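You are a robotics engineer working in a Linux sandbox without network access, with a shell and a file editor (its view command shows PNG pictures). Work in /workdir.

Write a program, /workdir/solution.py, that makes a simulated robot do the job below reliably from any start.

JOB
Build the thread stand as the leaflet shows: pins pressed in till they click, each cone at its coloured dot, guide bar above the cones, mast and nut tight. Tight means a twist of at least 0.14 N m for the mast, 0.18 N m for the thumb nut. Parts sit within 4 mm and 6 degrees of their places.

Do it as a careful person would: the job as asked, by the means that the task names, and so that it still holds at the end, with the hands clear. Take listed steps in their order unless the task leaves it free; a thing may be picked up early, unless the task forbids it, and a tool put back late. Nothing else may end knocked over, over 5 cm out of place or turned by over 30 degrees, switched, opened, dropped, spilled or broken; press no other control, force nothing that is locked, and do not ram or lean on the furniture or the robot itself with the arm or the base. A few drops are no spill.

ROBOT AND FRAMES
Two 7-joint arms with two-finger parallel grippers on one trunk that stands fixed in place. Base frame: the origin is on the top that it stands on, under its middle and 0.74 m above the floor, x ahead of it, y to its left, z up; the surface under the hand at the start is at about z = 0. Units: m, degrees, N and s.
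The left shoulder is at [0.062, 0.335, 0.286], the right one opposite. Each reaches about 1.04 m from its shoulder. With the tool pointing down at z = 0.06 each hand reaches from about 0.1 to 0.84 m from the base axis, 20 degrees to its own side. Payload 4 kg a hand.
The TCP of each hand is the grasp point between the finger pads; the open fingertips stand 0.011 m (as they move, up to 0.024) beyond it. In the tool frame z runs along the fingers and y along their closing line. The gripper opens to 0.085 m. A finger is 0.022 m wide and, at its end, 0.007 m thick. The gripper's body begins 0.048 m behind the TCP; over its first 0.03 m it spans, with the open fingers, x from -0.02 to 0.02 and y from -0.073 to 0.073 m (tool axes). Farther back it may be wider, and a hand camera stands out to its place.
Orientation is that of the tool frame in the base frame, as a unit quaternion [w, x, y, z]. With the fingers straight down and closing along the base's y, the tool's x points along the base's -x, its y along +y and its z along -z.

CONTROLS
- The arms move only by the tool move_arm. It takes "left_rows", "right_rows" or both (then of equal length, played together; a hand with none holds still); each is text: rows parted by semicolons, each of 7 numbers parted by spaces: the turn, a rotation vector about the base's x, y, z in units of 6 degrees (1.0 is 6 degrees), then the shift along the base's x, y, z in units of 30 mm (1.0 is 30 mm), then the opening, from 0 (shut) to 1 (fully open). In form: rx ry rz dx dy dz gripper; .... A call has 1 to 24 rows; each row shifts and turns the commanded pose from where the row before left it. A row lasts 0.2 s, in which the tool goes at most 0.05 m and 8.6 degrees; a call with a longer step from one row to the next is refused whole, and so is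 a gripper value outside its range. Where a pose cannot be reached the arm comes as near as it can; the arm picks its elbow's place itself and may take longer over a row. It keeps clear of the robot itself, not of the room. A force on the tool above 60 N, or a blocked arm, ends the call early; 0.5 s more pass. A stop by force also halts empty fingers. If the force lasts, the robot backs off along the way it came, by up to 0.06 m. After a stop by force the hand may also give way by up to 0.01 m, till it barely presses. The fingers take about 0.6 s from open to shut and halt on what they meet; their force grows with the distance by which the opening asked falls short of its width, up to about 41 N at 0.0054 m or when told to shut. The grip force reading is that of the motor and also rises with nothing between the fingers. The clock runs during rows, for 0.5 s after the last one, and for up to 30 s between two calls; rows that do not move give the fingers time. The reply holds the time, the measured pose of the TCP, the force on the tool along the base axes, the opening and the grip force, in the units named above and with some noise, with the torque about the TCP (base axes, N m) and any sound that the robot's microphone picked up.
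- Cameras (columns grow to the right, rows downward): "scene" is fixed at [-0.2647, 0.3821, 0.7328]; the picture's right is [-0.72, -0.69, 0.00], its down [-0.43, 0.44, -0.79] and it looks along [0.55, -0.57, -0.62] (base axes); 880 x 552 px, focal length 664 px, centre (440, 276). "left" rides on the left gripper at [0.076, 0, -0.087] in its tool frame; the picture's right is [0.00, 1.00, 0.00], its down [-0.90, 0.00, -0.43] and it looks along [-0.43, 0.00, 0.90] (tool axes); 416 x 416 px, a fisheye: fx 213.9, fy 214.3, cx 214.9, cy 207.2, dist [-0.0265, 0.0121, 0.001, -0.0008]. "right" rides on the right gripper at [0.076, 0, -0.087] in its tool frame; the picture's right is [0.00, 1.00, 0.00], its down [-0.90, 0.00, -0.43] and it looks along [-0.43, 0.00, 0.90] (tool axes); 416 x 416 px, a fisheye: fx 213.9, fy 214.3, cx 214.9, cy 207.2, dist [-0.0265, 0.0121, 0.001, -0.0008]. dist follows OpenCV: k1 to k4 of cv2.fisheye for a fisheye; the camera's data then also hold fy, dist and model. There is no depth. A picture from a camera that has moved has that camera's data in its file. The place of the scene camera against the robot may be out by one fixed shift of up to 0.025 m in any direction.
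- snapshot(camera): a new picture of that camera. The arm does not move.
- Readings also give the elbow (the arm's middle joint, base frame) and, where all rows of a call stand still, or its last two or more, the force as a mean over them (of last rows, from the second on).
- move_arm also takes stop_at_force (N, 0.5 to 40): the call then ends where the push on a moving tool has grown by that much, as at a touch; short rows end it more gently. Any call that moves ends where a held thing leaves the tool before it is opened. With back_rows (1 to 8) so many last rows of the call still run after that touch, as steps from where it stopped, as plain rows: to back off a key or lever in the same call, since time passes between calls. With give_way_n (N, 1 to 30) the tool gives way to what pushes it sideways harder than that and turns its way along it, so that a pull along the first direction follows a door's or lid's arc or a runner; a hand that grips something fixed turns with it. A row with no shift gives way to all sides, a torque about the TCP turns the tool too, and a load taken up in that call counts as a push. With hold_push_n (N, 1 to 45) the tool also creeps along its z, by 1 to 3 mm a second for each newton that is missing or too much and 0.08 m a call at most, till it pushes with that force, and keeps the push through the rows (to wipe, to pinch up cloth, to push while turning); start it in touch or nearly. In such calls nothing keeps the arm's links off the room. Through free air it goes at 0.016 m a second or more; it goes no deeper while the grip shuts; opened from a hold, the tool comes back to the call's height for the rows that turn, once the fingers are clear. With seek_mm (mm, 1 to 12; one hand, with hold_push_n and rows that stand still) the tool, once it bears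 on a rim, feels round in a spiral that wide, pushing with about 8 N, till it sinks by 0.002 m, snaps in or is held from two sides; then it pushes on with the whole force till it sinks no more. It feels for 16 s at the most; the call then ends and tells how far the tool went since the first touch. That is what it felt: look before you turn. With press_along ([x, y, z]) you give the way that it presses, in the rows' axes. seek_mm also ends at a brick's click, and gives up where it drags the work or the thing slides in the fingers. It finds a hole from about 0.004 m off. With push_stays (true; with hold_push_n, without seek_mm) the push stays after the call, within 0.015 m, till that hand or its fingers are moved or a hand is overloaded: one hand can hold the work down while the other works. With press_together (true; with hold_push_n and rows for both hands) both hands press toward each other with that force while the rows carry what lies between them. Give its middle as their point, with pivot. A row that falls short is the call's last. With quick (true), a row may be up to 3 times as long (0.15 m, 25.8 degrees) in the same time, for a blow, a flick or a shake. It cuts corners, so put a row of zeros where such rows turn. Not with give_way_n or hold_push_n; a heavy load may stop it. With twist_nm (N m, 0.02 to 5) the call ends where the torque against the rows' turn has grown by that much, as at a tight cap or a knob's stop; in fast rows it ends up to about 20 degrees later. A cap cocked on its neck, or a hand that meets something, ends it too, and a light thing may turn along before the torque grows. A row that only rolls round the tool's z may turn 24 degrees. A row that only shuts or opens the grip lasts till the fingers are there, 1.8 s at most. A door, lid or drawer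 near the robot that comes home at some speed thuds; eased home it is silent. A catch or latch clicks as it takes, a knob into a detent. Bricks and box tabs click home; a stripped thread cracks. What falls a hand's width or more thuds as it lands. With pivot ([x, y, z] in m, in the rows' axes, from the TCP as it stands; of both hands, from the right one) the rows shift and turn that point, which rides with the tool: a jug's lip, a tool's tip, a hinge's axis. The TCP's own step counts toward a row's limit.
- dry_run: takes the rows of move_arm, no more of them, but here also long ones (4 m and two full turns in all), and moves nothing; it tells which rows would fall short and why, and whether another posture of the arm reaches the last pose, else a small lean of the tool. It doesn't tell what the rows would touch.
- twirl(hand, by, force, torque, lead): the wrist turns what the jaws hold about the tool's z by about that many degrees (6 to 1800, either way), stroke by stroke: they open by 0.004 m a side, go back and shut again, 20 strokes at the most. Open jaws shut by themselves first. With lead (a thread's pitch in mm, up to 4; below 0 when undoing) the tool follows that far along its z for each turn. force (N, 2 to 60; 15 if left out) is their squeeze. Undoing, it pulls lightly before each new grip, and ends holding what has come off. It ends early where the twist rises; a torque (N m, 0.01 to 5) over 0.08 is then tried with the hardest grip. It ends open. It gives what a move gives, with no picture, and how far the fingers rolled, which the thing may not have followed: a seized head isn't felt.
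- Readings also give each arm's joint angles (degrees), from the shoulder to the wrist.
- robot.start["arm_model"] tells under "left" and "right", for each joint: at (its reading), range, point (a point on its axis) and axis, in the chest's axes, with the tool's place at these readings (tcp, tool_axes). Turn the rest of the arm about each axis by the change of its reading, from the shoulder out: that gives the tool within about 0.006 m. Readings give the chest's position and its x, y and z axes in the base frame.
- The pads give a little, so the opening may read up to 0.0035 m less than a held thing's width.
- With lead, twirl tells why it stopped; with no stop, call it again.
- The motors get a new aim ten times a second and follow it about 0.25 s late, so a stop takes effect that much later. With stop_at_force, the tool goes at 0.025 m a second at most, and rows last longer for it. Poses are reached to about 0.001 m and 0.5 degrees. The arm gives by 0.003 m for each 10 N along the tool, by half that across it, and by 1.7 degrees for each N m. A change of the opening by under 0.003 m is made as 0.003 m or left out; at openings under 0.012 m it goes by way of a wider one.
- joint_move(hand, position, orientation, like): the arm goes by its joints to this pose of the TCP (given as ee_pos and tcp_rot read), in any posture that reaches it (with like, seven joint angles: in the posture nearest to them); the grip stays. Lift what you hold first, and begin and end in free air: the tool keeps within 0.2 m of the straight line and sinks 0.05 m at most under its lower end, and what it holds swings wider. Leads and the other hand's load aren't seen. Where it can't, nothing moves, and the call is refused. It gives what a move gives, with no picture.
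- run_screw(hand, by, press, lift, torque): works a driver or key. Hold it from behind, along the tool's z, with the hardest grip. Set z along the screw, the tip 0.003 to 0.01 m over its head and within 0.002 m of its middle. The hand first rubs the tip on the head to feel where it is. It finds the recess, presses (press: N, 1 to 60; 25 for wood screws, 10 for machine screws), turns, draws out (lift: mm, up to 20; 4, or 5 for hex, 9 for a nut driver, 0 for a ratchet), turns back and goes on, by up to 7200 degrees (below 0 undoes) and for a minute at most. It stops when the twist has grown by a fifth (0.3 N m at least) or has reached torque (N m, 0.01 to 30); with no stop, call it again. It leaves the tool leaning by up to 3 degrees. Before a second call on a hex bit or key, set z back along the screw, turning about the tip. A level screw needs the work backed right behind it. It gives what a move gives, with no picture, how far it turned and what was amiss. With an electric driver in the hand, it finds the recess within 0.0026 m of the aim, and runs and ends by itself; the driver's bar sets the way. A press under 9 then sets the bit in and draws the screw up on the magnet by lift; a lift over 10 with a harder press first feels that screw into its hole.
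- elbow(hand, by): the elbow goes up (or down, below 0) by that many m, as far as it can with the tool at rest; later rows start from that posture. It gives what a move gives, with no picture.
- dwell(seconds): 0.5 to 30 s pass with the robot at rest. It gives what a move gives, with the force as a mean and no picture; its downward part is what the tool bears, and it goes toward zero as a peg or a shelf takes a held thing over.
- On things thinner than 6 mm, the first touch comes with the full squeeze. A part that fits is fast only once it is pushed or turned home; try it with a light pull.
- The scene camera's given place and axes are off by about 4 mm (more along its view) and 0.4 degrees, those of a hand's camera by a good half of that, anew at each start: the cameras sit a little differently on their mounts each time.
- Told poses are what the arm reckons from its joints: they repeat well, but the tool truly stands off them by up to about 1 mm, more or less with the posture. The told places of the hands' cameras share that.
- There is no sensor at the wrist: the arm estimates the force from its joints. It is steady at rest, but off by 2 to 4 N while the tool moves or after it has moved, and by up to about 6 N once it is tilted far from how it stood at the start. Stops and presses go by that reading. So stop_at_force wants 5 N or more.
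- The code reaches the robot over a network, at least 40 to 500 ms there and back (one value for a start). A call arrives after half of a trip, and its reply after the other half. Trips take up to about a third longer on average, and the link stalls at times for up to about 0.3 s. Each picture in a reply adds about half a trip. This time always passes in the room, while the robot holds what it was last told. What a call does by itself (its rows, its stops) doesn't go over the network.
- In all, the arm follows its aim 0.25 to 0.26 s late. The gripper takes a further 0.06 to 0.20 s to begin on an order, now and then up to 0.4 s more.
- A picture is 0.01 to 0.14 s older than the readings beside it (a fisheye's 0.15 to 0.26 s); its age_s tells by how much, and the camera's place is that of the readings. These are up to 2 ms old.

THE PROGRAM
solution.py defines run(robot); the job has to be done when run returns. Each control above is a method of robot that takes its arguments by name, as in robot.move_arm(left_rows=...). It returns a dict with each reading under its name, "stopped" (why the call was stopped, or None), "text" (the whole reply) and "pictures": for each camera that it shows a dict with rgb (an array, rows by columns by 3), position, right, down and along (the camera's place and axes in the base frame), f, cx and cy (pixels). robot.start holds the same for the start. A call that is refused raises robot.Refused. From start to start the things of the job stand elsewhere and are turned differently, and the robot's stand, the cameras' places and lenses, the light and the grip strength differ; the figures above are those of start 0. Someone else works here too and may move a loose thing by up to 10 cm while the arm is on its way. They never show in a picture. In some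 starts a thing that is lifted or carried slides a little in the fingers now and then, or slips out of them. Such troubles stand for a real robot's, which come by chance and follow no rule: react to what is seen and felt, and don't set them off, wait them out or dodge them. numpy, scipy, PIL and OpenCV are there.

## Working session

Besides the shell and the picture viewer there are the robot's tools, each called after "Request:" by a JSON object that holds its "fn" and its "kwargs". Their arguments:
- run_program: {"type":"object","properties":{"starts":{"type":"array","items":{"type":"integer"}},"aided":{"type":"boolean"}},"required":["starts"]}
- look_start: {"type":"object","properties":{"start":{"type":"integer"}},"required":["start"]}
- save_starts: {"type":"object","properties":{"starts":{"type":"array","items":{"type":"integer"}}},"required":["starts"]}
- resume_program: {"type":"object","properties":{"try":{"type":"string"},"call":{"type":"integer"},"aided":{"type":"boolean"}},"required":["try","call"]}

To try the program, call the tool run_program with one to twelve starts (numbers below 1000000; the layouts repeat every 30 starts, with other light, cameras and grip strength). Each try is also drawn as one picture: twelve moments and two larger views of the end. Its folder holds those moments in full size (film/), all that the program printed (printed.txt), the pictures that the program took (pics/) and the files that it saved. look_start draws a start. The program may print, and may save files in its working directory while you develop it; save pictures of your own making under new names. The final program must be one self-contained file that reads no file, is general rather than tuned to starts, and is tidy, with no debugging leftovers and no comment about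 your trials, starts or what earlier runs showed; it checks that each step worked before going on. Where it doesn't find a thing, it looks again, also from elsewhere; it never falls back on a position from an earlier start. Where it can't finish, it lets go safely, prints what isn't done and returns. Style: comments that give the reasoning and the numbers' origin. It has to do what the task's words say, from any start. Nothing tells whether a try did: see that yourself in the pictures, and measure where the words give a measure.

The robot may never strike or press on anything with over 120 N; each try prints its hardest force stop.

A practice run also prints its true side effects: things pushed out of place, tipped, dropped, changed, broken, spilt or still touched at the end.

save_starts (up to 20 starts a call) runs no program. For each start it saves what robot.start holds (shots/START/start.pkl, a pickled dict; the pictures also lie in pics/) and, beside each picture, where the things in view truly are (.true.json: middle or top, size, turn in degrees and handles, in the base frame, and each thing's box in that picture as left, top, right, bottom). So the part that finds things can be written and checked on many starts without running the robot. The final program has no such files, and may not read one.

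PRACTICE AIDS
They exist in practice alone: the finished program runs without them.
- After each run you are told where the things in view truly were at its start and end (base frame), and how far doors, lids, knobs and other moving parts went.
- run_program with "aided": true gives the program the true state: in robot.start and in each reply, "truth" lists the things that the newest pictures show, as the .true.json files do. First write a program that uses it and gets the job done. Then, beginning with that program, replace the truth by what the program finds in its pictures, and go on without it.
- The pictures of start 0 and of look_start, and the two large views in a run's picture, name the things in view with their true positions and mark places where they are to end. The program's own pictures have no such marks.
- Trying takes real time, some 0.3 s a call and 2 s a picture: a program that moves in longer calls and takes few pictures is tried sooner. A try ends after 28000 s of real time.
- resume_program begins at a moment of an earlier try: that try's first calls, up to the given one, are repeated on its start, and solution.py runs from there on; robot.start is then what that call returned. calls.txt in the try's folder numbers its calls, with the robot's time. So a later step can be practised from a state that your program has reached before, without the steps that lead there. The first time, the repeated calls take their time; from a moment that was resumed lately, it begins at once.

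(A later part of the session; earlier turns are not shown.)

View /workdir/v/a.png

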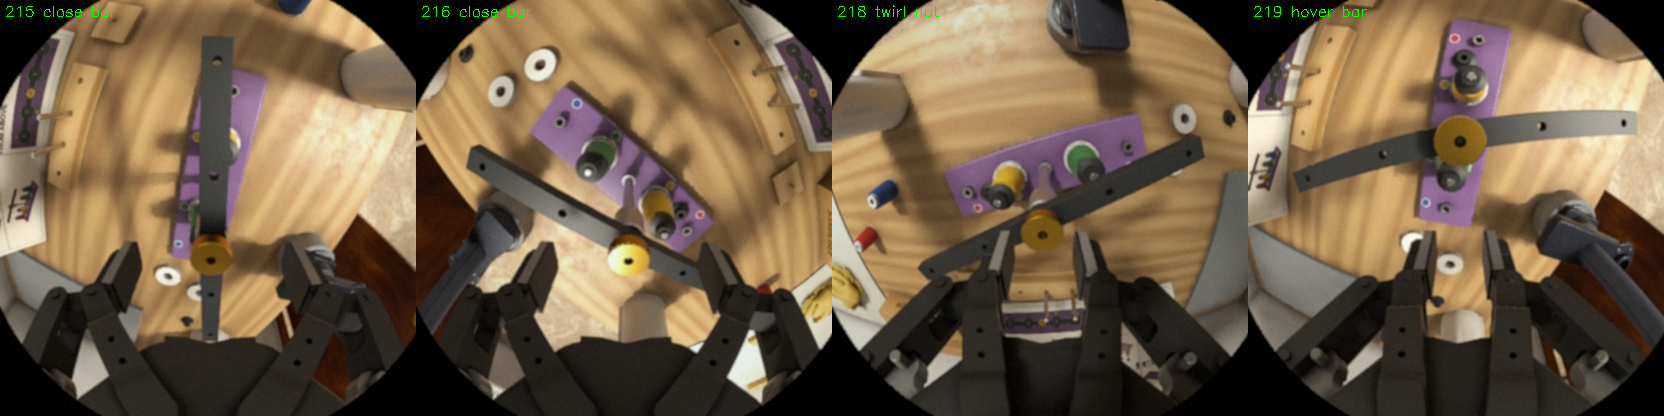

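```bash
cd /workdir && wc -l src/* && cat build.py && cat src/a_head.py src/b_geom.py src/b2_parts.py
```

```text
    32 src/a_head.py
   181 src/b2_parts.py
   198 src/b_geom.py
   150 src/c_view.py
   259 src/d2_find.py
   288 src/d_fit.py
   158 src/e_arm.py
   238 src/f_plan.py
   277 src/g_place.py
   481 src/h_job.py
    53 src/x_drop.py
    22 src/x_elbow.py
    69 src/x_faults.py
     5 src/x_surv2.py
    52 src/x_survey.py
    45 src/z_dev.py
  2508 total
import sys,re
MODS=['a_head','b_geom','b2_parts','c_view','d_fit','d2_find','e_arm','f_plan','g_place','h_job']
def build(final=False,extra=()):
    src='\n\n'.join(open(f'/workdir/src/{m}.py').read() for m in MODS+([] if final else ['z_dev'])+list(extra))
    if final: src=''.join(l for l in src.splitlines(True) if not l.rstrip().endswith('# dev'))
    return src
if __name__=='__main__':
    a=sys.argv[1:]; final='final' in a
    src=build(final,[x for x in a if x!='final']); compile(src,'solution.py','exec'); open('/workdir/solution.py','w').write(src); print(len(src.splitlines()),'lines')
"""Builds the thread stand in the leaflet's order: mast, pins, seats, cones, caps, bar, nut.

Everything is found with the two hand cameras, which are first calibrated on the base's dots.
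Lengths are in metres, angles in degrees, forces in newtons.
"""
import itertools
import re
from collections import Counter
from contextlib import suppress
from dataclasses import dataclass, field
from functools import cached_property

import cv2
import numpy as np
from scipy.optimize import least_squares
from scipy.spatial.transform import Rotation

UP = np.array([0.0, 0.0, 1.0])
LEVEL = np.array([1.0, 1.0, 0.0])      # takes the height out of a vector
HANDS = ('left', 'right')


class Trouble(Exception):
    """A step did not work; the caller looks again and retries, or gives up."""

    def __init__(self, reason, lost=None):
        super().__init__(reason)
        self.lost = lost      # a part that is now missing, where it was last known to be


class NoWay(Trouble):
    """An arm was not moved, as no way to its goal is clear."""
# ---------------------------------------------------------------- geometry

def turn(axis, degrees):
    """Rotation matrices about 'x', 'y' or 'z' for an angle or an array of angles."""
    angle = np.radians(np.asarray(degrees, float))
    i, j = {'x': (1, 2), 'y': (2, 0), 'z': (0, 1)}[axis]
    out = np.zeros(angle.shape + (3, 3)) + np.eye(3)
    out[..., i, i] = out[..., j, j] = np.cos(angle)
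    out[..., j, i] = np.sin(angle)
    out[..., i, j] = -np.sin(angle)
    return out


def wrap(degrees, period=360.0):
    return (degrees + period / 2) % period - period / 2


def norm(vectors):
    return np.linalg.norm(vectors, axis=-1)


def unit(vectors):
    return vectors / np.maximum(norm(vectors), 1e-12)[..., None]


def frame_along(axis):
    """Some frame whose z is the given direction."""
    z = unit(np.asarray(axis, float))
    x = unit(np.cross([0, 1, 0] if abs(z[1]) < 0.9 else [1, 0, 0], z))
    return np.column_stack([x, np.cross(z, x), z])


def tool_frame(yaw, tilt=0.0):
    """Fingers down, camera toward -x; then leant by tilt (camera on top) and turned by yaw."""
    return turn('z', yaw) @ turn('y', tilt) @ np.diag([-1.0, 1.0, -1.0])


@dataclass
class Solid:
    """An obstacle: a box, or a cylinder about its frame's z."""
    centre: np.ndarray
    half: tuple
    frame: np.ndarray
    round: bool = False

    def distance(self, points):
        local = np.abs((points - self.centre) @ self.frame)
        if self.round:
            over = np.stack([np.hypot(local[..., 0], local[..., 1]), local[..., 2]], -1)
        else:
            over = local
        over = over - self.half
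        return norm(np.maximum(over, 0)) + np.minimum(over.max(-1), 0)


def box(centre, half, frame=np.eye(3)):
    return Solid(np.asarray(centre, float), tuple(half), frame)


def rod(start, end, radius):
    start, end = np.asarray(start, float), np.asarray(end, float)
    return Solid((start + end) / 2, (radius, norm(end - start) / 2), frame_along(end - start), True)


def clearance(centres, radii, solids):
    """Least gap between sets of balls (centres: ... x balls x 3) and the solids, up to 0.1 m."""
    gap = np.full(centres.shape[:-2], 0.1)
    low, high = centres.reshape(-1, 3).min(0), centres.reshape(-1, 3).max(0)
    for solid in solids:
        apart = norm(solid.centre - np.clip(solid.centre, low, high))
        if apart < norm(solid.half) + radii.max() + 0.1:
            gap = np.minimum(gap, (solid.distance(centres) - radii).min(-1))
    return gap


# ---------------------------------------------------------------- the robot's shape

# Link lengths and joint ranges as robot.start['arm_model'] gives them. The links' small sideways
# offsets are left out, which costs up to 15 mm: good enough to choose postures and to keep the
# arm's links clear, while the hand's own clearance is always worked out from its exact pose.
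SIDE = {'left': 1, 'right': -1}
UPPER_ARM, FOREARM, WRIST_TO_TCP = 0.4208, 0.3143, 0.3095
JOINT_LOW = np.array([-175, -126, -175, 2, -175, -117, -175.0])
JOINT_HIGH = np.array([175, 126, 175, 145, 175, 117, 175.0])
FULL_OPENING = 0.085
FINGER_HALF_WIDTH = 0.011


def shoulder(hand):
    return np.array([0.06, 0.33 * SIDE[hand], 0.2858])


def forward(hand, joints):
    """Elbow, wrist, TCP and tool frame for joint angles (... x 7)."""
    q = np.moveaxis(np.asarray(joints, float), -1, 0)
    side = SIDE[hand]
    frame = turn('z', -side * q[0]) @ turn('y', q[1])
    elbow = shoulder(hand) + UPPER_ARM * frame[..., 2]
    frame = frame @ turn('z', side * q[2]) @ turn('y', q[3])
    wrist = elbow + FOREARM * frame[..., 2]
    frame = frame @ turn('z', side * q[4]) @ turn('y', q[5]) @ turn('z', side * q[6] + 180)
    return elbow, wrist, wrist + WRIST_TO_TCP * frame[..., 2], frame


def split_zyz(frame, flip):
    """Angles a, b, c with frame = Rz(a) Ry(b) Rz(c); flip picks the solution with b < 0."""
    first = np.degrees(np.arctan2(frame[..., 1, 2], frame[..., 0, 2]))
    bend = np.degrees(np.arccos(np.clip(frame[..., 2, 2], -1, 1)))
    last = np.degrees(np.arctan2(frame[..., 2, 1], -frame[..., 2, 0]))
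    return wrap(first + 180 * flip), np.where(flip, -bend, bend), wrap(last + 180 * flip)


def inverse(hand, tcp, frame, swivel=0.0, flip=False):
    """Joint angles for TCP poses, with the elbow swung by swivel out of its highest place.

    Beyond reach the elbow comes out straight, which lies outside its range.
    """
    reach = tcp - WRIST_TO_TCP * frame[..., 2] - shoulder(hand)
    length = np.clip(norm(reach), 0.15, UPPER_ARM + FOREARM - 1e-5)[..., None]
    along = unit(reach)
    foot = (UPPER_ARM ** 2 - FOREARM ** 2 + length ** 2) / (2 * length)
    rise = unit(UP - along * along[..., 2:])
    swivel = np.radians(swivel)[..., None]
    rise = np.cos(swivel) * rise + np.sin(swivel) * np.cross(along, rise)
    upper = unit(along * foot + rise * np.sqrt(UPPER_ARM ** 2 - foot ** 2))
    fore = unit(along * length - upper * UPPER_ARM)
    hinge = unit(np.cross(upper, fore))
    first = np.stack([np.cross(hinge, upper), hinge, upper], -1)
    a1, q2, a3 = split_zyz(first, first[..., 2, 0] > 0)
    q4 = np.degrees(np.arccos(np.clip((upper * fore).sum(-1), -1, 1)))
    rest = np.swapaxes(first @ turn('y', q4), -1, -2) @ frame @ turn('z', 180)
    a5, q6, a7 = split_zyz(rest, flip)
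    side = SIDE[hand]
    return np.stack(np.broadcast_arrays(-side * a1, q2, side * a3, q4, side * a5, q6, side * a7), -1)


def joint_margin(joints):
    return np.minimum(joints - JOINT_LOW, JOINT_HIGH - joints).min(-1)


def fingertip(width):
    """How far the fingertips stand beyond the TCP: they swing on links 57 mm long."""
    return np.sqrt(0.05715 ** 2 - (width / 2 - 0.0052) ** 2) - 0.0323


def hand_balls(width, closing_to=None):
    """Balls (x, y, z, radius; tool frame) that cover the gripper, its cameras and the wrist.

    The outline is measured in pictures of the gripper, in mm.
    """
    y, z = 500 * width, 1000 * fingertip(width if closing_to is None else closing_to)
    finger = [(x, y + 3.5, z - 4, 4) for x in (-7.5, 0, 7.5)]
    finger += [(x, y + r - 1, z - back, r) for x in (-5, 5) for back, r in ((14, 6), (25, 7))]
    finger += [(0, y + 11, z - 37, 12), (0, y + 18, z - 51, 14)]
    finger += [(x, 30 + 0.5 * y, -57, 15) for x in (-5, 5)]
    finger += [(x, 44 + 0.3 * y, -80, 16) for x in (-5, 5)]
    finger += [(0, 13, -68, 21), (-41, 7, -101, 16), (-41, 7, -114, 16), (55, 28, -153, 24)]
    balls = finger + [(x, -side, back, r) for x, side, back, r in finger]
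    balls += [(0, 0, -112, 38), (0, 0, -135, 39), (82, 0, -100, 21), (52, 0, -115, 14)]
    balls += [(55, 0, -153, 24)] + [(0, 0, -back, 46) for back in (170, 205, 240, 275)]
    return np.array(balls) / 1000


def placed(balls, tcp, frame):
    """Centres of tool-frame balls at the given poses."""
    return tcp[..., None, :] + balls[:, :3] @ np.swapaxes(frame, -1, -2)


def link_balls(hand, joints):
    """Balls along the forearm and the outer half of the upper arm; 60 mm covers the housings."""
    elbow, wrist = (point[..., None, :] for point in forward(hand, joints)[:2])
    upper = shoulder(hand) + np.linspace(0.45, 1, 5)[:, None] * (elbow - shoulder(hand))
    fore = elbow + np.linspace(0.2, 1, 5)[:, None] * (wrist - elbow)
    return np.concatenate([upper, fore], -2), np.full(10, 0.06)


def arm_solids(hand, joints):
    """An arm as an obstacle for the other one."""
    elbow, wrist, tcp, _ = forward(hand, joints)
    return [rod(shoulder(hand), elbow, 0.07), rod(elbow, wrist, 0.07), rod(wrist, tcp, 0.1)]


def trunk_solids():
    """The two arms' pedestals and the camera post between them, as the pictures show them."""
    solids = [rod([0, 0, 0], [0, 0, 0.08], 0.052), rod([0, 0, 0], [0, 0, 0.15], 0.035),
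              box([-0.01, 0, 0.14], (0.085, 0.03, 0.018)),
              rod([0.01, 0, 0.15], [-0.25, 0, 0.9], 0.03)]
    for hand in HANDS:
        x, y, z = shoulder(hand)
        solids += [rod([x, y, 0], [x, y, z], 0.05), box([x - 0.05, y, 0.04], (0.03, 0.04, 0.04)),
                   rod([x, y, z - 0.05], [x, y, z + 0.06], 0.072)]
    return solids


def trunk_balls():
    """The same, roughly, as balls: for what they hide from a camera."""
    balls = [(0, 0, 0.03, 0.05), (0, 0, 0.08, 0.04)] + [(x, 0, 0.14, 0.028) for x in (-0.06, -0.02, 0.02, 0.05)]
    return balls + [(*shoulder(hand)[:2], z, 0.046) for hand in HANDS for z in np.arange(0.03, 0.32, 0.04)]
# ---------------------------------------------------------------- the kit
# All sizes were measured in the hand cameras' pictures or felt with the fingers.

BASE_HALF = (0.155, 0.0425)
BASE_TOP = 0.016
SOCKETS = (-0.122, -0.052, 0.052, 0.122)      # along the base
SOCKET_TOP = 0.027
DOT_SIDE = -0.032                             # each socket's dot lies this far across the base
PIN_SPACING = 0.05                            # in the block that the pins come in
BLOCK_TOP = 0.05
PIN_FOOT, MAST_FOOT = 0.005, 0.012            # heights at which they stand in their holders
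LEAFLET_HALF = 0.215
CONE_COLOURS = ('red', 'yellow', 'green', 'blue')


@dataclass(frozen=True)
class Kind:
    name: str
    paint: tuple     # names in COLOURS; none for steel, and a cone has its thread's
    body: tuple      # stacked cylinders: (radius, lower end, upper end) from the part's foot
    rims: tuple      # circles that show as edges: (radius, height)
    width: float     # where it is gripped
    low: float       # the fingertips stay this far above its foot
    mid: float       # the height on its axis that lies on the pads' middle line
    leans: tuple     # of the tool as it fits the part, the best first
    entry: float     # height of its foot above the table where it meets its pin, stud or socket
    rest: float      # where it comes to bear, before any pressing or screwing
    home: float      # and where it ends
    falls: tuple = ()    # tilts at which its shape lets it lie
    holds: tuple = ()    # heights on its axis at which a fallen one is gripped, the best first

    @property
    def height(self):
        return self.body[-1][2]


LEANS = (0, 12, -12, 24, -24, 36, -36)
MAST = Kind('mast', paint=(),
            body=((0.009, 0, 0.012), (0.006, 0.012, 0.124), (0.0125, 0.124, 0.15), (0.003, 0.15, 0.172)),
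            rims=((0.0125, 0.15),), width=0.025, low=0.128, mid=0.14, leans=LEANS[:5],
            entry=0.030, rest=0.020, home=BASE_TOP, falls=(88.4,), holds=(0.1, 0.08))
PIN = Kind('pin', paint=(), body=((0.004, 0, 0.096),),
           rims=((0.0037, 0.0955),), width=0.008, low=0.066, mid=0.083, leans=LEANS,
           entry=0.028, rest=0.021, home=BASE_TOP, falls=(90,), holds=(0.07, 0.05))
# A seat goes 96 mm down its pin, which passes the palm only if the tool leans by 27 degrees or more.
SEAT = Kind('seat', paint=('white', 'grey'), body=((0.024, 0, 0.013),),
            rims=((0.0235, 0.013), (0.009, 0.013)), width=0.047, low=0.003, mid=0.016, leans=(36, 43, 30, 50),
            entry=0.112, rest=BASE_TOP, home=BASE_TOP)
# The thread tapers from 21 to 16 mm of radius, between a white foot and a white top.
CONE = Kind('cone', paint=(),
            body=((0.021, 0, 0.004), (0.02, 0.004, 0.017), (0.019, 0.017, 0.03), (0.018, 0.03, 0.043),
                  (0.0167, 0.043, 0.055), (0.013, 0.055, 0.062)),
            rims=((0.013, 0.062), (0.0047, 0.062)), width=0.038, low=0.03, mid=0.046, leans=LEANS,
            entry=0.112, rest=0.029, home=0.029, falls=(95, 180), holds=(0.036, 0.026, 0.046))
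CAP = Kind('cap', paint=('black', 'grey'), body=((0.016, 0, 0.0025), (0.012, 0.0025, 0.005), (0.0088, 0.005, 0.016)),
           rims=((0.016, 0.003), (0.0085, 0.016), (0.0043, 0.016)), width=0.017, low=0.0065, mid=0.016, leans=LEANS,
           entry=0.112, rest=0.091, home=0.091, falls=(117, 180), holds=(0.0012,))
BAR = Kind('bar', paint=('black', 'grey'), body=((0.009, 0, 0.012),),
           rims=((0.0035, 0.012),), width=0.018, low=0.003, mid=0.014, leans=(0, 12, 24),
           entry=0.188, rest=0.166, home=0.166)
NUT = Kind('nut', paint=('yellow',), body=((0.0135, 0, 0.016),),
           rims=((0.0135, 0.016), (0.003, 0.016)), width=0.027, low=0.004, mid=0.014, leans=(0,),
           entry=0.188, rest=0.184, home=0.178, falls=(90,), holds=(0.008,))
STEEL = (MAST, PIN)
BAR_HALF = (0.138, 0.009, 0.006)


@dataclass(eq=False)
class Part:
    kind: Kind
    foot: np.ndarray
    frame: np.ndarray = field(default_factory=lambda: np.eye(3))
    colour: str = ''

    def at(self, point):
        return self.foot + point @ self.frame.T

    @property
    def middle(self):
        return self.at(UP * self.kind.height / 2)

    @property
    def yaw(self):
        """Of the bar's length, or of the way that a fallen part's top points."""
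        return np.degrees(np.arctan2(-self.frame[0, 1], self.frame[1, 1]))

    @property
    def tilt(self):
        return np.degrees(np.arccos(np.clip(self.frame[2, 2], -1, 1)))

    @property
    def fallen(self):
        return self.tilt > 10

    @property
    def span(self):
        """The heights of its lowest and its highest point."""
        heights = [self.at(UP * end)[2] + side * radius * norm(self.frame[:2, 2])
                   for radius, *ends in self.kind.body for end in ends for side in (-1, 1)]
        return min(heights), max(heights)

    def carried(self, origin, frame=np.eye(3)):
        """The same part in the frame that this origin and frame are given in."""
        return Part(self.kind, origin + frame @ self.foot, frame @ self.frame, self.colour)

    def posed(self, middle, tilt, yaw):
        frame = turn('z', yaw) @ turn('y', tilt)
        return Part(self.kind, middle - frame[:, 2] * self.kind.height / 2, frame, self.colour)

    def resting(self, spot, tilt, yaw):
        """The same part on the table, with its middle above the spot."""
        part = self.posed(spot, tilt, yaw)
        return part.carried(-part.span[0] * UP)

    def solids(self):
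        if self.kind is BAR:
            return [box(self.middle, BAR_HALF, self.frame)]
        return [rod(self.at(UP * low), self.at(UP * high), radius) for radius, low, high in self.kind.body]

    def balls(self):
        """Balls (x, y, z, radius) that fill out the part."""
        if self.kind is BAR:
            balls = np.array([(x, 0, 0.006, 0.01) for x in np.linspace(-0.13, 0.13, 15)])
        else:
            balls = np.array([(0, 0, z, radius) for radius, low, high in self.kind.body
                              for z in np.linspace(low, high, int((high - low) / 0.015) + 3)[1:-1]])
        return np.column_stack([self.at(balls[:, :3]), balls[:, 3]])


@dataclass
class Base:
    middle: np.ndarray
    yaw: float

    def at(self, along, across=0.0, height=0.0):
        return self.middle + turn('z', self.yaw) @ [along, across, height]

    def solids(self):
        plate = box(self.at(0, 0, BASE_TOP / 2), (*BASE_HALF, BASE_TOP / 2), turn('z', self.yaw))
        sockets = [rod(self.at(along), self.at(along, 0, SOCKET_TOP), 0.008) for along in SOCKETS]
        return [plate, rod(self.at(0), self.at(0, 0, MAST.entry), 0.003)] + sockets


@dataclass(frozen=True)
class Step:
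    """A part and its place along the base."""
    kind: Kind
    along: float = 0.0
    colour: str = ''

    def __str__(self):
        where = f' at socket {SOCKETS.index(self.along) + 1}' if self.along else ''
        return f'{self.colour} {self.kind.name}{where}'.strip()

    def part(self, base, height=None):
        foot = base.at(self.along, 0, self.kind.home if height is None else height)
        return Part(self.kind, foot, turn('z', base.yaw), self.colour)


def under_leaflet(leaflet):
    edge, frame = leaflet[0], turn('z', leaflet[1])
    return box(edge + frame @ [0.1, 0, 0], (0.1, LEAFLET_HALF, 0.1), frame)


def furniture(leaflet):
    """The leaflet, which leans back by 31 degrees; and, less sure, the carton beside it and the wall."""
    edge, frame = leaflet[0], turn('z', leaflet[1])
    sheet = box(edge + frame @ [0.08, 0, 0.133], (0.004, LEAFLET_HALF + 0.01, 0.157), frame @ turn('y', 31))
    carton = box(edge + frame @ [0.09, -LEAFLET_HALF - 0.2, 0.045], (0.09, 0.17, 0.045), frame)
    return sheet, [carton, box([edge[0] + 0.29, 0, 1], (0.1, 2, 1))]


def holders(parts):
    """The wooden plate under the mast and the block under the pins; both stay when the parts are gone."""
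    solids = [rod(part.foot - MAST_FOOT * UP, part.foot, 0.04) for part in parts if part.kind is MAST]
    pins = [part.foot * LEVEL for part in parts if part.kind is PIN]
    if len(pins) > 1:
        first, last = max(itertools.combinations(pins, 2), key=lambda ends: norm(ends[0] - ends[1]))
        yaw = np.degrees(np.arctan2(*(last - first)[1::-1]))
        solids.append(box((first + last) / 2, (norm(last - first) / 2 + 0.028, 0.022, 0.025), turn('z', yaw)))
    return solids
```

```bash
cd /workdir && cat src/c_view.py src/d_fit.py
```

```text
# ---------------------------------------------------------------- pictures

# Colours as log ratios to the table's wood, which takes out light and colour cast:
# (green, red over green, blue over green). Measured on the parts in the hand cameras' pictures.
COLOURS = {'wood': (0, 0, 0), 'white': (0.55, -0.21, 0.26), 'grey': (0, -0.18, 0.22),
           'black': (-0.9, -0.19, 0.22), 'purple': (-0.2, 0.04, 0.6), 'red': (-1.1, 0.8, -0.05),
           'yellow': (-0.3, 0.08, -0.9), 'green': (-0.6, -0.53, -0.3), 'blue': (-0.9, -0.37, 0.62)}
CAMERA_IN_TOOL = np.array([0.076, 0, -0.087])
LENS_CIRCLE = 228        # pixels from the centre; beyond it the fisheye's picture is black


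def sample(image, pixels):
    """Interpolated values of an image at pixels of any shape."""
    flat = pixels.reshape(-1, 2).astype(np.float32)
    rows = np.resize(flat, (len(flat) // 1000 + 1, 1000, 2))    # remap wants a map under 32768 wide
    values = cv2.remap(image, rows, None, cv2.INTER_LINEAR)
    return values.reshape((-1,) + image.shape[2:])[:len(flat)].reshape(pixels.shape[:-1] + image.shape[2:])


def table_grid(low, high, step):
    """Points at z = 0, in rows along x and columns along y."""
    x, y = np.meshgrid(np.arange(low[0], high[0], step), np.arange(low[1], high[1], step), indexing='ij')
    return np.stack([x, y, np.zeros_like(x)], -1)


class Camera:
    """What is learnt about a hand's camera: how it sits on its mount, and how it shows the wood."""

    def __init__(self):
        self.mount = np.zeros(6)
        self.wood = None

    @property
    def poor(self):
        """Whether its colour cast is so strong that a channel clips or drowns in the grain."""
        return self.wood is not None and self.wood.max() > 4 * self.wood.min()

    def learn_wood(self, views):
        self.wood = np.median(np.concatenate([view.table_pixels() for view in views]), 0).astype(float)
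        # Where a channel clips on the wood, its level follows from the gripper's neutral palm.
        palm = np.mean([view.rgb[375:405, 180:250] for view in views], (0, 1, 2))
        _, red, blue = COLOURS['black']
        from_palm = self.wood[1] * palm / palm[1] * np.exp([-red, 0, -blue])
        self.wood = np.where(self.wood > 245, np.maximum(from_palm, self.wood), self.wood)


class View:
    """One picture of a hand's fisheye camera, with the pose and opening of that hand."""

    def __init__(self, camera, picture, tcp, tool, width):
        self.camera, self.rgb = camera, picture['rgb']
        self.tcp, self.tool, self.width = tcp, tool, width
        self.focal = np.array([picture['f'], picture['fy']])
        self.middle = np.array([picture['cx'], picture['cy']])
        self.dist = np.asarray(picture['dist'])
        self.told_place = np.asarray(picture['position'], float)
        axes = np.column_stack([picture['right'], picture['down'], picture['along']])
        self.told_axes = Rotation.from_matrix(axes).as_matrix()
        self.set_mount(camera.mount)

    def set_mount(self, mount):
        """Corrects the told camera pose by a shift and a rotation vector in the camera's axes."""
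        self.place = self.told_place + self.told_axes @ mount[:3]
        self.axes = self.told_axes @ Rotation.from_rotvec(mount[3:]).as_matrix()

    def stretch(self, angle):
        square, k = angle * angle, self.dist
        return 1 + square * (k[0] + square * (k[1] + square * (k[2] + square * k[3])))

    def project(self, points):
        local = (points - self.place) @ self.axes
        off_axis = np.maximum(np.hypot(local[..., 0], local[..., 1]), 1e-9)
        angle = np.minimum(np.arctan2(off_axis, local[..., 2]), 1.5)
        scale = angle * self.stretch(angle) / off_axis
        return local[..., :2] * scale[..., None] * self.focal + self.middle

    def ray(self, pixels):
        flat = (np.asarray(pixels, float) - self.middle) / self.focal
        angle = radius = np.maximum(norm(flat), 1e-9)
        for _ in range(4):
            angle = radius / self.stretch(angle)
        sideways = flat * (np.sin(angle) / radius)[..., None]
        return np.concatenate([sideways, np.cos(angle)[..., None]], -1) @ self.axes.T

    @cached_property
    def free_depth(self):
        """For each pixel, how far its ray goes before it meets the robot; 0 outside the lens."""
        pixels = np.dstack(np.meshgrid(np.arange(self.rgb.shape[1]), np.arange(self.rgb.shape[0])))
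        rays = self.ray(pixels)
        balls = hand_balls(self.width)
        balls = balls[balls[:, 2] > -0.09]
        balls[:, :3] = placed(balls, self.tcp, self.tool)
        depth = np.full(pixels.shape[:2], 9.0, np.float32)
        for *centre, radius in [*balls, *trunk_balls()]:
            centre = centre - self.place
            along = rays @ centre
            chord = (radius + 0.0015) ** 2 - (centre @ centre - along ** 2)
            hit = (chord > 0) & (along > 0)
            depth[hit] = np.minimum(depth[hit], along[hit] - np.sqrt(chord[hit]))
        depth[norm(pixels - self.middle) > LENS_CIRCLE] = 0
        depth[:3] = depth[-3:] = depth[:, :3] = depth[:, -3:] = 0
        return depth

    def shows(self, points):
        return sample(self.free_depth, self.project(points)) > norm(points - self.place)

    def table_pixels(self):
        """Pixels of the table in front of the robot, most of which are bare wood."""
        points = table_grid((0.08, -0.45), (0.45, 0.25), 0.01)
        return sample(self.rgb, self.project(points[self.shows(points)]))

    @cached_property
    def colours(self):
        """For each name in COLOURS, how likely each pixel has that colour."""
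        image = cv2.GaussianBlur(self.rgb.astype(np.float32), (0, 0), 0.7) + 1
        logs, grain = np.log(image), (1.5 / image[..., ::2]) ** 2
        costs = []
        for name, (light, red, blue) in COLOURS.items():
            plain = np.float32(np.log(self.camera.wood + 1) + light + [red, 0, blue])
            brighter = logs[..., 1] - plain[1]
            brighter[(image[..., 1] > 250) & (brighter < 0)] = 0
            # Shadow darkens a pixel but keeps its tint, as far as no channel is clipped.
            error = logs - np.minimum(plain + brighter[..., None], np.float32(np.log(256)))
            shadow = {'wood': 0.6, 'white': 0.25, 'grey': 0.25}.get(name, 0.45)
            variance = np.float32(0.07 + 0.2 * np.hypot(red, blue)) ** 2 + grain
            tint = (error[..., ::2] - error[..., 1:2]) ** 2 / variance + np.log(variance)
            costs.append((brighter / np.where(brighter > 0, 0.25, shadow)) ** 2 + tint.sum(-1))
        odds = np.exp((np.min(costs, 0) - costs) / 2)
        return dict(zip(COLOURS, (odds / odds.sum(0)).astype(np.float32)))

    @cached_property
    def tint(self):
        """How much bluer than the wood each pixel is: about 0.16 on steel, 0 on wood, its shadows and holes."""
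        red, green, blue = cv2.split(cv2.GaussianBlur(self.rgb / self.camera.wood, (0, 0), 0.7).astype(np.float32))
        # Where red clips, green has to stand in for it, with half the difference.
        warm, gain = (green, 2) if self.camera.wood[0] > 245 else (red, 1)
        return gain * (blue - warm) / (blue + warm + 0.5)

    def paint(self, part):
        """How much each pixel looks like this part."""
        if part.kind in STEEL:
            # The black bar and the purple base have the tint too. Steel's own colour passes for any of these three.
            return np.clip(self.tint / 0.16, 0, 1) * sum(self.colours[name] for name in ('wood', 'white', 'grey'))
        return sum(self.colours[name] for name in part.kind.paint or [part.colour])

    @cached_property
    def slopes(self):
        """Each channel's gradient along the columns and the rows, in units of the wood's brightness."""
        image = cv2.GaussianBlur(self.rgb / self.camera.wood, (0, 0), 0.8).astype(np.float32)
        return [cv2.Sobel(image, -1, *order, ksize=1, scale=0.5) for order in ((1, 0), (0, 1))]
# ---------------------------------------------------------------- fitting edges

EDGE_POINTS = 8          # points to an edge


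def circle_edges(radius, centre, arcs=4):
    """A level circle as arcs; an edge is an array of points x (place, direction) x 3."""
    angle = (np.arange(arcs * EDGE_POINTS) + 0.5) * 2 * np.pi / (arcs * EDGE_POINTS)
    cos, sin, zero = np.cos(angle), np.sin(angle), 0 * angle
    places = centre + radius * np.column_stack([cos, sin, zero])
    return np.stack([places, np.column_stack([-sin, cos, zero])], 1).reshape(arcs, EDGE_POINTS, 2, 3)


def line_edges(start, end, pieces=1):
    start, end = np.asarray(start, float), np.asarray(end, float)
    share = (np.arange(pieces * EDGE_POINTS)[:, None] + 0.5) / (pieces * EDGE_POINTS)
    places = start + share * (end - start)
    return np.stack([places, unit(end - start) + 0 * places], 1).reshape(pieces, EDGE_POINTS, 2, 3)


def moved_edges(edges, origin, frame):
    edges = edges @ frame.T
    edges[:, :, 0] += origin
    return edges


def edge_scorer(view, edges, hidden=False):
    """A function that rates how well the picture has these edges at other places.

    An edge counts by the mean colour step across it, whatever its sign. The square root keeps one
    strong edge from outweighing the rest. It takes the edges' points as (trials x edges x points x 3).
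    """
    points, directions = edges[:, :, 0], edges[:, :, 1]
    along = unit(view.project(points + 1e-4 * directions) - view.project(points))
    weight = (view.shows(points) & ~hidden) / EDGE_POINTS
    across = [(along[..., 1] * weight)[..., None], (-along[..., 0] * weight)[..., None]]

    def score(trials):
        pixels = view.project(trials)
        step = sum(sample(slope, pixels) * normal for slope, normal in zip(view.slopes, across))
        return np.sqrt(norm(step.sum(-2)) * weight.sum(-1)).sum(-1) / max(weight.sum(), 1)
    return score


def climb(score, spans, steps):
    """The best offsets within +-spans on a grid of these steps, refined to a ninth of a step."""
    spans, steps = np.asarray(spans, float), np.asarray(steps, float)
    best = np.zeros(len(spans))
    for _ in range(3):
        axes = [np.arange(-count, count + 1) * step for count, step in zip(np.round(spans / steps), steps)]
        trials = best + np.stack(np.meshgrid(*axes), -1).reshape(-1, len(spans))
        scores = np.concatenate([score(part) for part in np.array_split(trials, len(trials) // 500 + 1)])
        best = trials[scores.argmax()]
        spans, steps = np.where(spans > 0, steps * 2 / 3, 0), steps / 3
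    return best, scores.max()


def hidden_by(view, edges, solids):
    """Which of the edges' points lie behind one of the solids."""
    points = edges[:, :, 0, None]
    sight = unit(view.place - points)
    hidden = np.zeros(edges.shape[:2], bool)
    for solid in solids:
        # Each line of sight is probed every 2 mm where it passes the solid.
        size = norm(solid.half)
        along = ((solid.centre - points) * sight).sum(-1) + np.arange(-size, size, 0.002)
        hidden |= ((solid.distance(points + sight * along[..., None]) < -0.0005) & (along > 0.002)).any(-1)
    return hidden


def fit_level(views, edges_in, middle, span, twist=0.0, solids=()):
    """The level shift and the turn about middle that best lay the edges_in(view) onto the views.

    Returns these and their score. Edges behind the solids do not count, and of two places that fit
    about equally well the nearer one wins.
    """
    models = [edges_in(view) for view in views]
    scorers = [edge_scorer(view, edges, hidden_by(view, edges, solids)) for view, edges in zip(views, models)]
    pixel = min(norm(middle - view.place) / view.focal[0] for view in views)
    reach = max(norm(edges[:, :, 0] - middle).max() for edges in models)

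    def score(trials):
        frames = np.swapaxes(turn('z', trials[:, 2]), 1, 2)[:, None]
        middles = (middle + trials * LEVEL)[:, None, None]
        return np.mean([scorer((edges[:, :, 0] - middle) @ frames + middles) for scorer, edges in zip(scorers, models)],
                       0) - 0.03 * norm(trials / [span, span, twist or 1]) ** 2
    found, best = climb(score, [span, span, twist], [pixel, pixel, np.degrees(pixel / reach)])
    note(views, models, middle, found, best, solids)  # dev
    return found * LEVEL, found[2], best


def part_edges(view, part):
    """A part's rims, and the outlines of its long cylinders as this camera sees them."""
    edges = [circle_edges(radius, height * UP) for radius, height in part.kind.rims]
    if part.kind is BAR:
        corners = np.array([[1, 1, 2], [-1, 1, 2], [-1, -1, 2], [1, -1, 2]]) * BAR_HALF
        edges += [circle_edges(0.0025, [along, 0, BAR.height], 2) for along in SOCKETS]
        edges += [line_edges(corners[i - 1], corners[i], 4 if i % 2 else 1) for i in range(4)]
    if part.kind in (MAST, PIN):
        side = unit(np.cross(UP, (view.place - part.foot) @ part.frame))
        edges += [line_edges(sign * radius * side + max(low, 0.025) * UP, sign * radius * side + high * UP,
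                             1 + int((high - low) / 0.04))
                  for radius, low, high in part.kind.body if high > 0.025 for sign in (-1, 1)]
    return moved_edges(np.concatenate(edges), part.foot, part.frame)


def pin_top_contrast(view, tops):
    """How much a grey disc of a pin's width stands out at each of these places."""
    def ring(radius):
        return sample(view.tint, view.project(tops[..., None, :] + circle_edges(radius, 0, 2)[:, :, 0].reshape(-1, 3)))
    return ((ring(0.0015) + ring(0.003)) / 2 - ring(0.0055)).mean(-1)


def fit_part(view, part, span, solids=()):
    """The part where the view shows it, within span of where it is thought to be; and the score."""
    if part.kind is PIN:
        # The block's empty holes have stronger edges than a pin's top, but not its tint.
        top = part.at(UP * PIN.height)
        shift, _ = climb(lambda trials: pin_top_contrast(view, top + trials), [span, span, 0], [0.0007] * 3)
        part, span = Part(PIN, part.foot + shift, part.frame), 0.0015
    shift, twist, score = fit_level([view], lambda view: part_edges(view, part), part.at(UP * part.kind.height),
                                    span, 2.0 if part.kind is BAR else 0.0, [*part.solids(), *solids])
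    return Part(part.kind, part.foot + shift, turn('z', twist) @ part.frame, part.colour), score


# ---------------------------------------------------------------- fitting silhouettes

def silhouette(view, part, corner, size):
    """Where a square window of the picture would show the part's paint."""
    if part.kind is BAR:
        pieces = [(np.array(list(itertools.product((-1, 1), (-1, 1), (0, 2)))) * BAR_HALF, True)]
    elif part.kind in STEEL and not part.fallen:      # its sides mirror the table
        pieces = [(circle_edges(radius, height * UP)[:, :, 0].reshape(-1, 3), True) for radius, height in part.kind.rims]
    else:
        # From the far end to the near one, so that a cone's white foot and top cover its thread.
        eye = (view.place - part.foot) @ part.frame[:, 2]
        pieces = [(np.concatenate([circle_edges(radius, end * UP, 2)[:, :, 0] for end in (low, high)]).reshape(-1, 3),
                   part.kind is not CONE or 0 < low < high < CONE.height)
                  for radius, low, high in sorted(part.kind.body, key=lambda piece: -abs(np.mean(piece[1:]) - eye))]
    mask = np.zeros((3 * size, 3 * size), np.uint8)
    for points, painted in pieces:
        pixels = 3 * (view.project(part.at(points)) - corner) + 1
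        cv2.fillConvexPoly(mask, cv2.convexHull(np.round(pixels).astype(np.int32)), int(painted))
    return cv2.resize(np.float32(mask), (size, size), interpolation=cv2.INTER_AREA)


def painted_share(view, part):
    """How much of the place where the part should be has its paint; 0 if the view does not show it."""
    mask = silhouette(view, part, 0, len(view.rgb)) * (view.free_depth > norm(part.middle - view.place))
    return (mask * view.paint(part)).sum() / (mask.sum() + 20)


def paint_beside(view, part, others):
    """The part's paint in the view, without that which other parts account for."""
    known = np.zeros(view.rgb.shape[:2], np.float32)
    for other in others:
        if (other.kind.paint, other.colour) == (part.kind.paint, part.colour):
            known = np.maximum(known, silhouette(view, other, 0, len(known)))
    return view.paint(part) * (1 - cv2.dilate(known, np.ones((5, 5), np.uint8)))


def fit_silhouette(paints, part, spans):
    """The score and the part at its best shift: the paint just inside its outline, less that outside."""
    matches = {}
    for view, paint in paints.items():
        radius = np.hypot(part.kind.height / 2, max(piece[0] for piece in part.kind.body))
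        half = int(1.2 * view.focal[0] * radius / norm(part.middle - view.place)) + 8
        mask = silhouette(view, part, view.project(part.middle) - half, 2 * half + 1)
        band = mask - cv2.GaussianBlur(mask, (0, 0), 3)
        matches[view] = cv2.filter2D(paint, -1, 2 * band / (np.abs(band).sum() + 1e-6))
    middle, lowest = part.middle, part.span[0]

    def score(shifts):
        return (np.mean([sample(match, view.project(middle + shifts)) for view, match in matches.items()], 0)
                - (lowest + shifts[:, 2] < -0.001))
    shift, best = climb(score, spans, [0.002, 0.002, 0.004])
    return best, part.carried(shift)


def fit_pose(views, part, others):
    """The score and the pose, upright or fallen, in which the views show this part near its place."""
    paints = {view: paint_beside(view, part, others) for view in views}

    def best_of(parts, span, rise=0.0):
        return max((fit_silhouette(paints, part, [span, span, rise]) for part in parts), key=lambda fit: fit[0])

    fits = []
    for tilt in (0, *part.kind.falls):
        thin = part.kind in STEEL and tilt > 0
        yaws = np.arange(0, 360, 6 if thin else 15) if tilt % 180 else [0]
        nudges = np.linspace(-1, 1, 5) if tilt % 180 else [0]
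        poses, span = [part.resting(part.middle, tilt, yaw) for yaw in yaws], 0.012 + part.kind.height / 8
        # It may also have come to rest on something, as high as the pins' block; a thin one also aslant.
        flat, perched = best_of(poses, span), best_of(poses, span, BLOCK_TOP)
        for width in (12, 4, 1.5):
            seen = flat[1]
            flat = best_of([part.resting(seen.middle, tilt, seen.yaw + width * nudge) for nudge in nudges], 0.004)
            seen = perched[1]
            perched = best_of([part.posed(seen.middle, seen.tilt + 3 * width * steeper, seen.yaw + width * nudge)
                               for steeper in (nudges if thin else [0]) for nudge in nudges], 0.004, 0.008)
        score, seen = perched
        if part.kind is PIN and seen.tilt > 90:      # its ends are alike
            seen = part.posed(seen.middle, 180 - seen.tilt, seen.yaw + 180)
        # Most parts end on the table: another pose has to be clearly higher and fit clearly better.
        fits.append((score, seen) if score > flat[0] + 0.03 and seen.middle[2] > flat[1].middle[2] + 0.005 else flat)
    if part.kind in STEEL:      # upright, it shows only a small grey disc, and those are many
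        fits[0] = (0.8 * fits[0][0], fits[0][1])
    dbg('pose', part.kind.name, [(round(p.tilt), round(p.yaw), round(p.span[0] * 1000), round(float(s), 2)) for s, p in fits])  # dev
    return max(fits, key=lambda fit: fit[0])


# ---------------------------------------------------------------- calibrating a camera

def ring_edges(view, centre, half_width):
    """Both sides of a bright ring of 6.2 mm radius; blur keeps them at least 1.2 pixels from its middle."""
    half_width = max(half_width, 1.2 * norm(centre - view.place) / view.focal[0])
    return np.concatenate([circle_edges(0.0062 + side * half_width, centre, 2) for side in (-1, 1)])


def dot_edges(view, centre):
    return ring_edges(view, centre, 0.0009)


def socket_edges(view, centre):
    return ring_edges(view, centre, 0.002)


def fit_base(views, base, span, parts, solids=()):
    """The base where the views show it, by its marks, its outline and the parts on it; and the score."""
    corners = [base.at(x * BASE_HALF[0], y * BASE_HALF[1], BASE_TOP) for x, y in ((1, 1), (-1, 1), (-1, -1), (1, -1))]
    outline = [line_edges(corners[i - 1], corners[i], 3 if i % 2 else 2) for i in range(4)]

    def edges_in(view):
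        return np.concatenate(outline + [dot_edges(view, base.at(along, DOT_SIDE, BASE_TOP)) for along in SOCKETS]
                              + [socket_edges(view, base.at(along, 0, SOCKET_TOP)) for along in SOCKETS]
                              + [part_edges(view, part) for part in parts if part.kind not in (PIN, BAR)])
    solids = [*solids, *(solid for part in parts for solid in part.solids())]
    shift, twist, score = fit_level(views, edges_in, base.middle, span, np.degrees(span / BASE_HALF[0]), solids)
    return Base(base.middle + shift, base.yaw + twist), score


def calibrate(camera, stations, base):
    """Finds the camera's mount from the base's dots and sockets; returns the base as it then sees it.

    A station is a list of views that differ only by the last joint's roll, so they share the
    arm's own small error of up to 1 mm, which is solved for alongside.
    """
    marks = [(dot_edges, (along, DOT_SIDE, BASE_TOP)) for along in SOCKETS]
    marks += [(socket_edges, (along, 0, SOCKET_TOP)) for along in SOCKETS]
    sightings = []
    for number, views in enumerate(stations):
        for view in views:
            seen = [(edges(view, base.at(*mark)), mark) for edges, mark in marks]
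            seen = [(edges, mark) for edges, mark in seen if view.shows(edges[:, :, 0]).all()
                    and norm(base.at(*mark) - view.place) < 0.45]
            if len(seen) < 3:
                continue
            # The whole pattern is laid on first, so that no mark is taken for its neighbour.
            common = fit_level([view], lambda _: np.concatenate([edges for edges, _ in seen]), base.middle, 0.012)[0]
            for edges, mark in seen:
                edges = moved_edges(edges, common, np.eye(3))
                shift, _, score = fit_level([view], lambda _: edges, base.at(*mark), 0.003)
                if score > 0.25:
                    sightings.append((number, view, mark, view.project(base.at(*mark) + common + shift)))
    if len(sightings) < 20:
        raise Trouble("too few of the base's marks are in view to calibrate the camera")

    def residuals(unknowns):
        mount, errors = unknowns[:6], unknowns[9:].reshape(-1, 6)
        trial = Base(np.append(unknowns[6:8], 0), unknowns[8])
        for view in itertools.chain(*stations):
            view.set_mount(mount)
        misses = []
        for number, view, mark, pixel in sightings:
            point = trial.at(*mark)
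            point = point + errors[number, :3] + np.cross(errors[number, 3:], point - view.tcp)
            misses.append((view.project(point) - pixel) / 0.2)
        # The priors are the errors' stated sizes: 2.5 mm and 0.3 degrees for the mount.
        priors = [mount / np.repeat([0.0025, 0.005], 3), (errors / np.repeat([5e-4, 1e-3], 3)).ravel()]
        return np.concatenate(misses + priors)
    start = np.r_[camera.mount, base.middle[:2], base.yaw, np.zeros(6 * len(stations))]
    fit = least_squares(residuals, start, loss='soft_l1', x_scale='jac', ftol=1e-4)
    misses = norm(residuals(fit.x)[:2 * len(sightings)].reshape(-1, 2)) * 0.2
    dbg('calib', len(sightings), 'miss', np.percentile(misses, [50, 90, 100]).round(2), 'mount', (fit.x[:3] * 1000).round(2), np.degrees(fit.x[3:6]).round(2), 'base', fit.x[6:9], 'err', (fit.x[9:].reshape(-1, 6)[:2] * 1000).round(1).tolist())  # dev
    if np.median(misses) > 0.7:
        raise Trouble('the views of the base do not agree with each other')
    camera.mount = fit.x[:6]
    return Base(np.append(fit.x[6:8], 0), fit.x[8])
```

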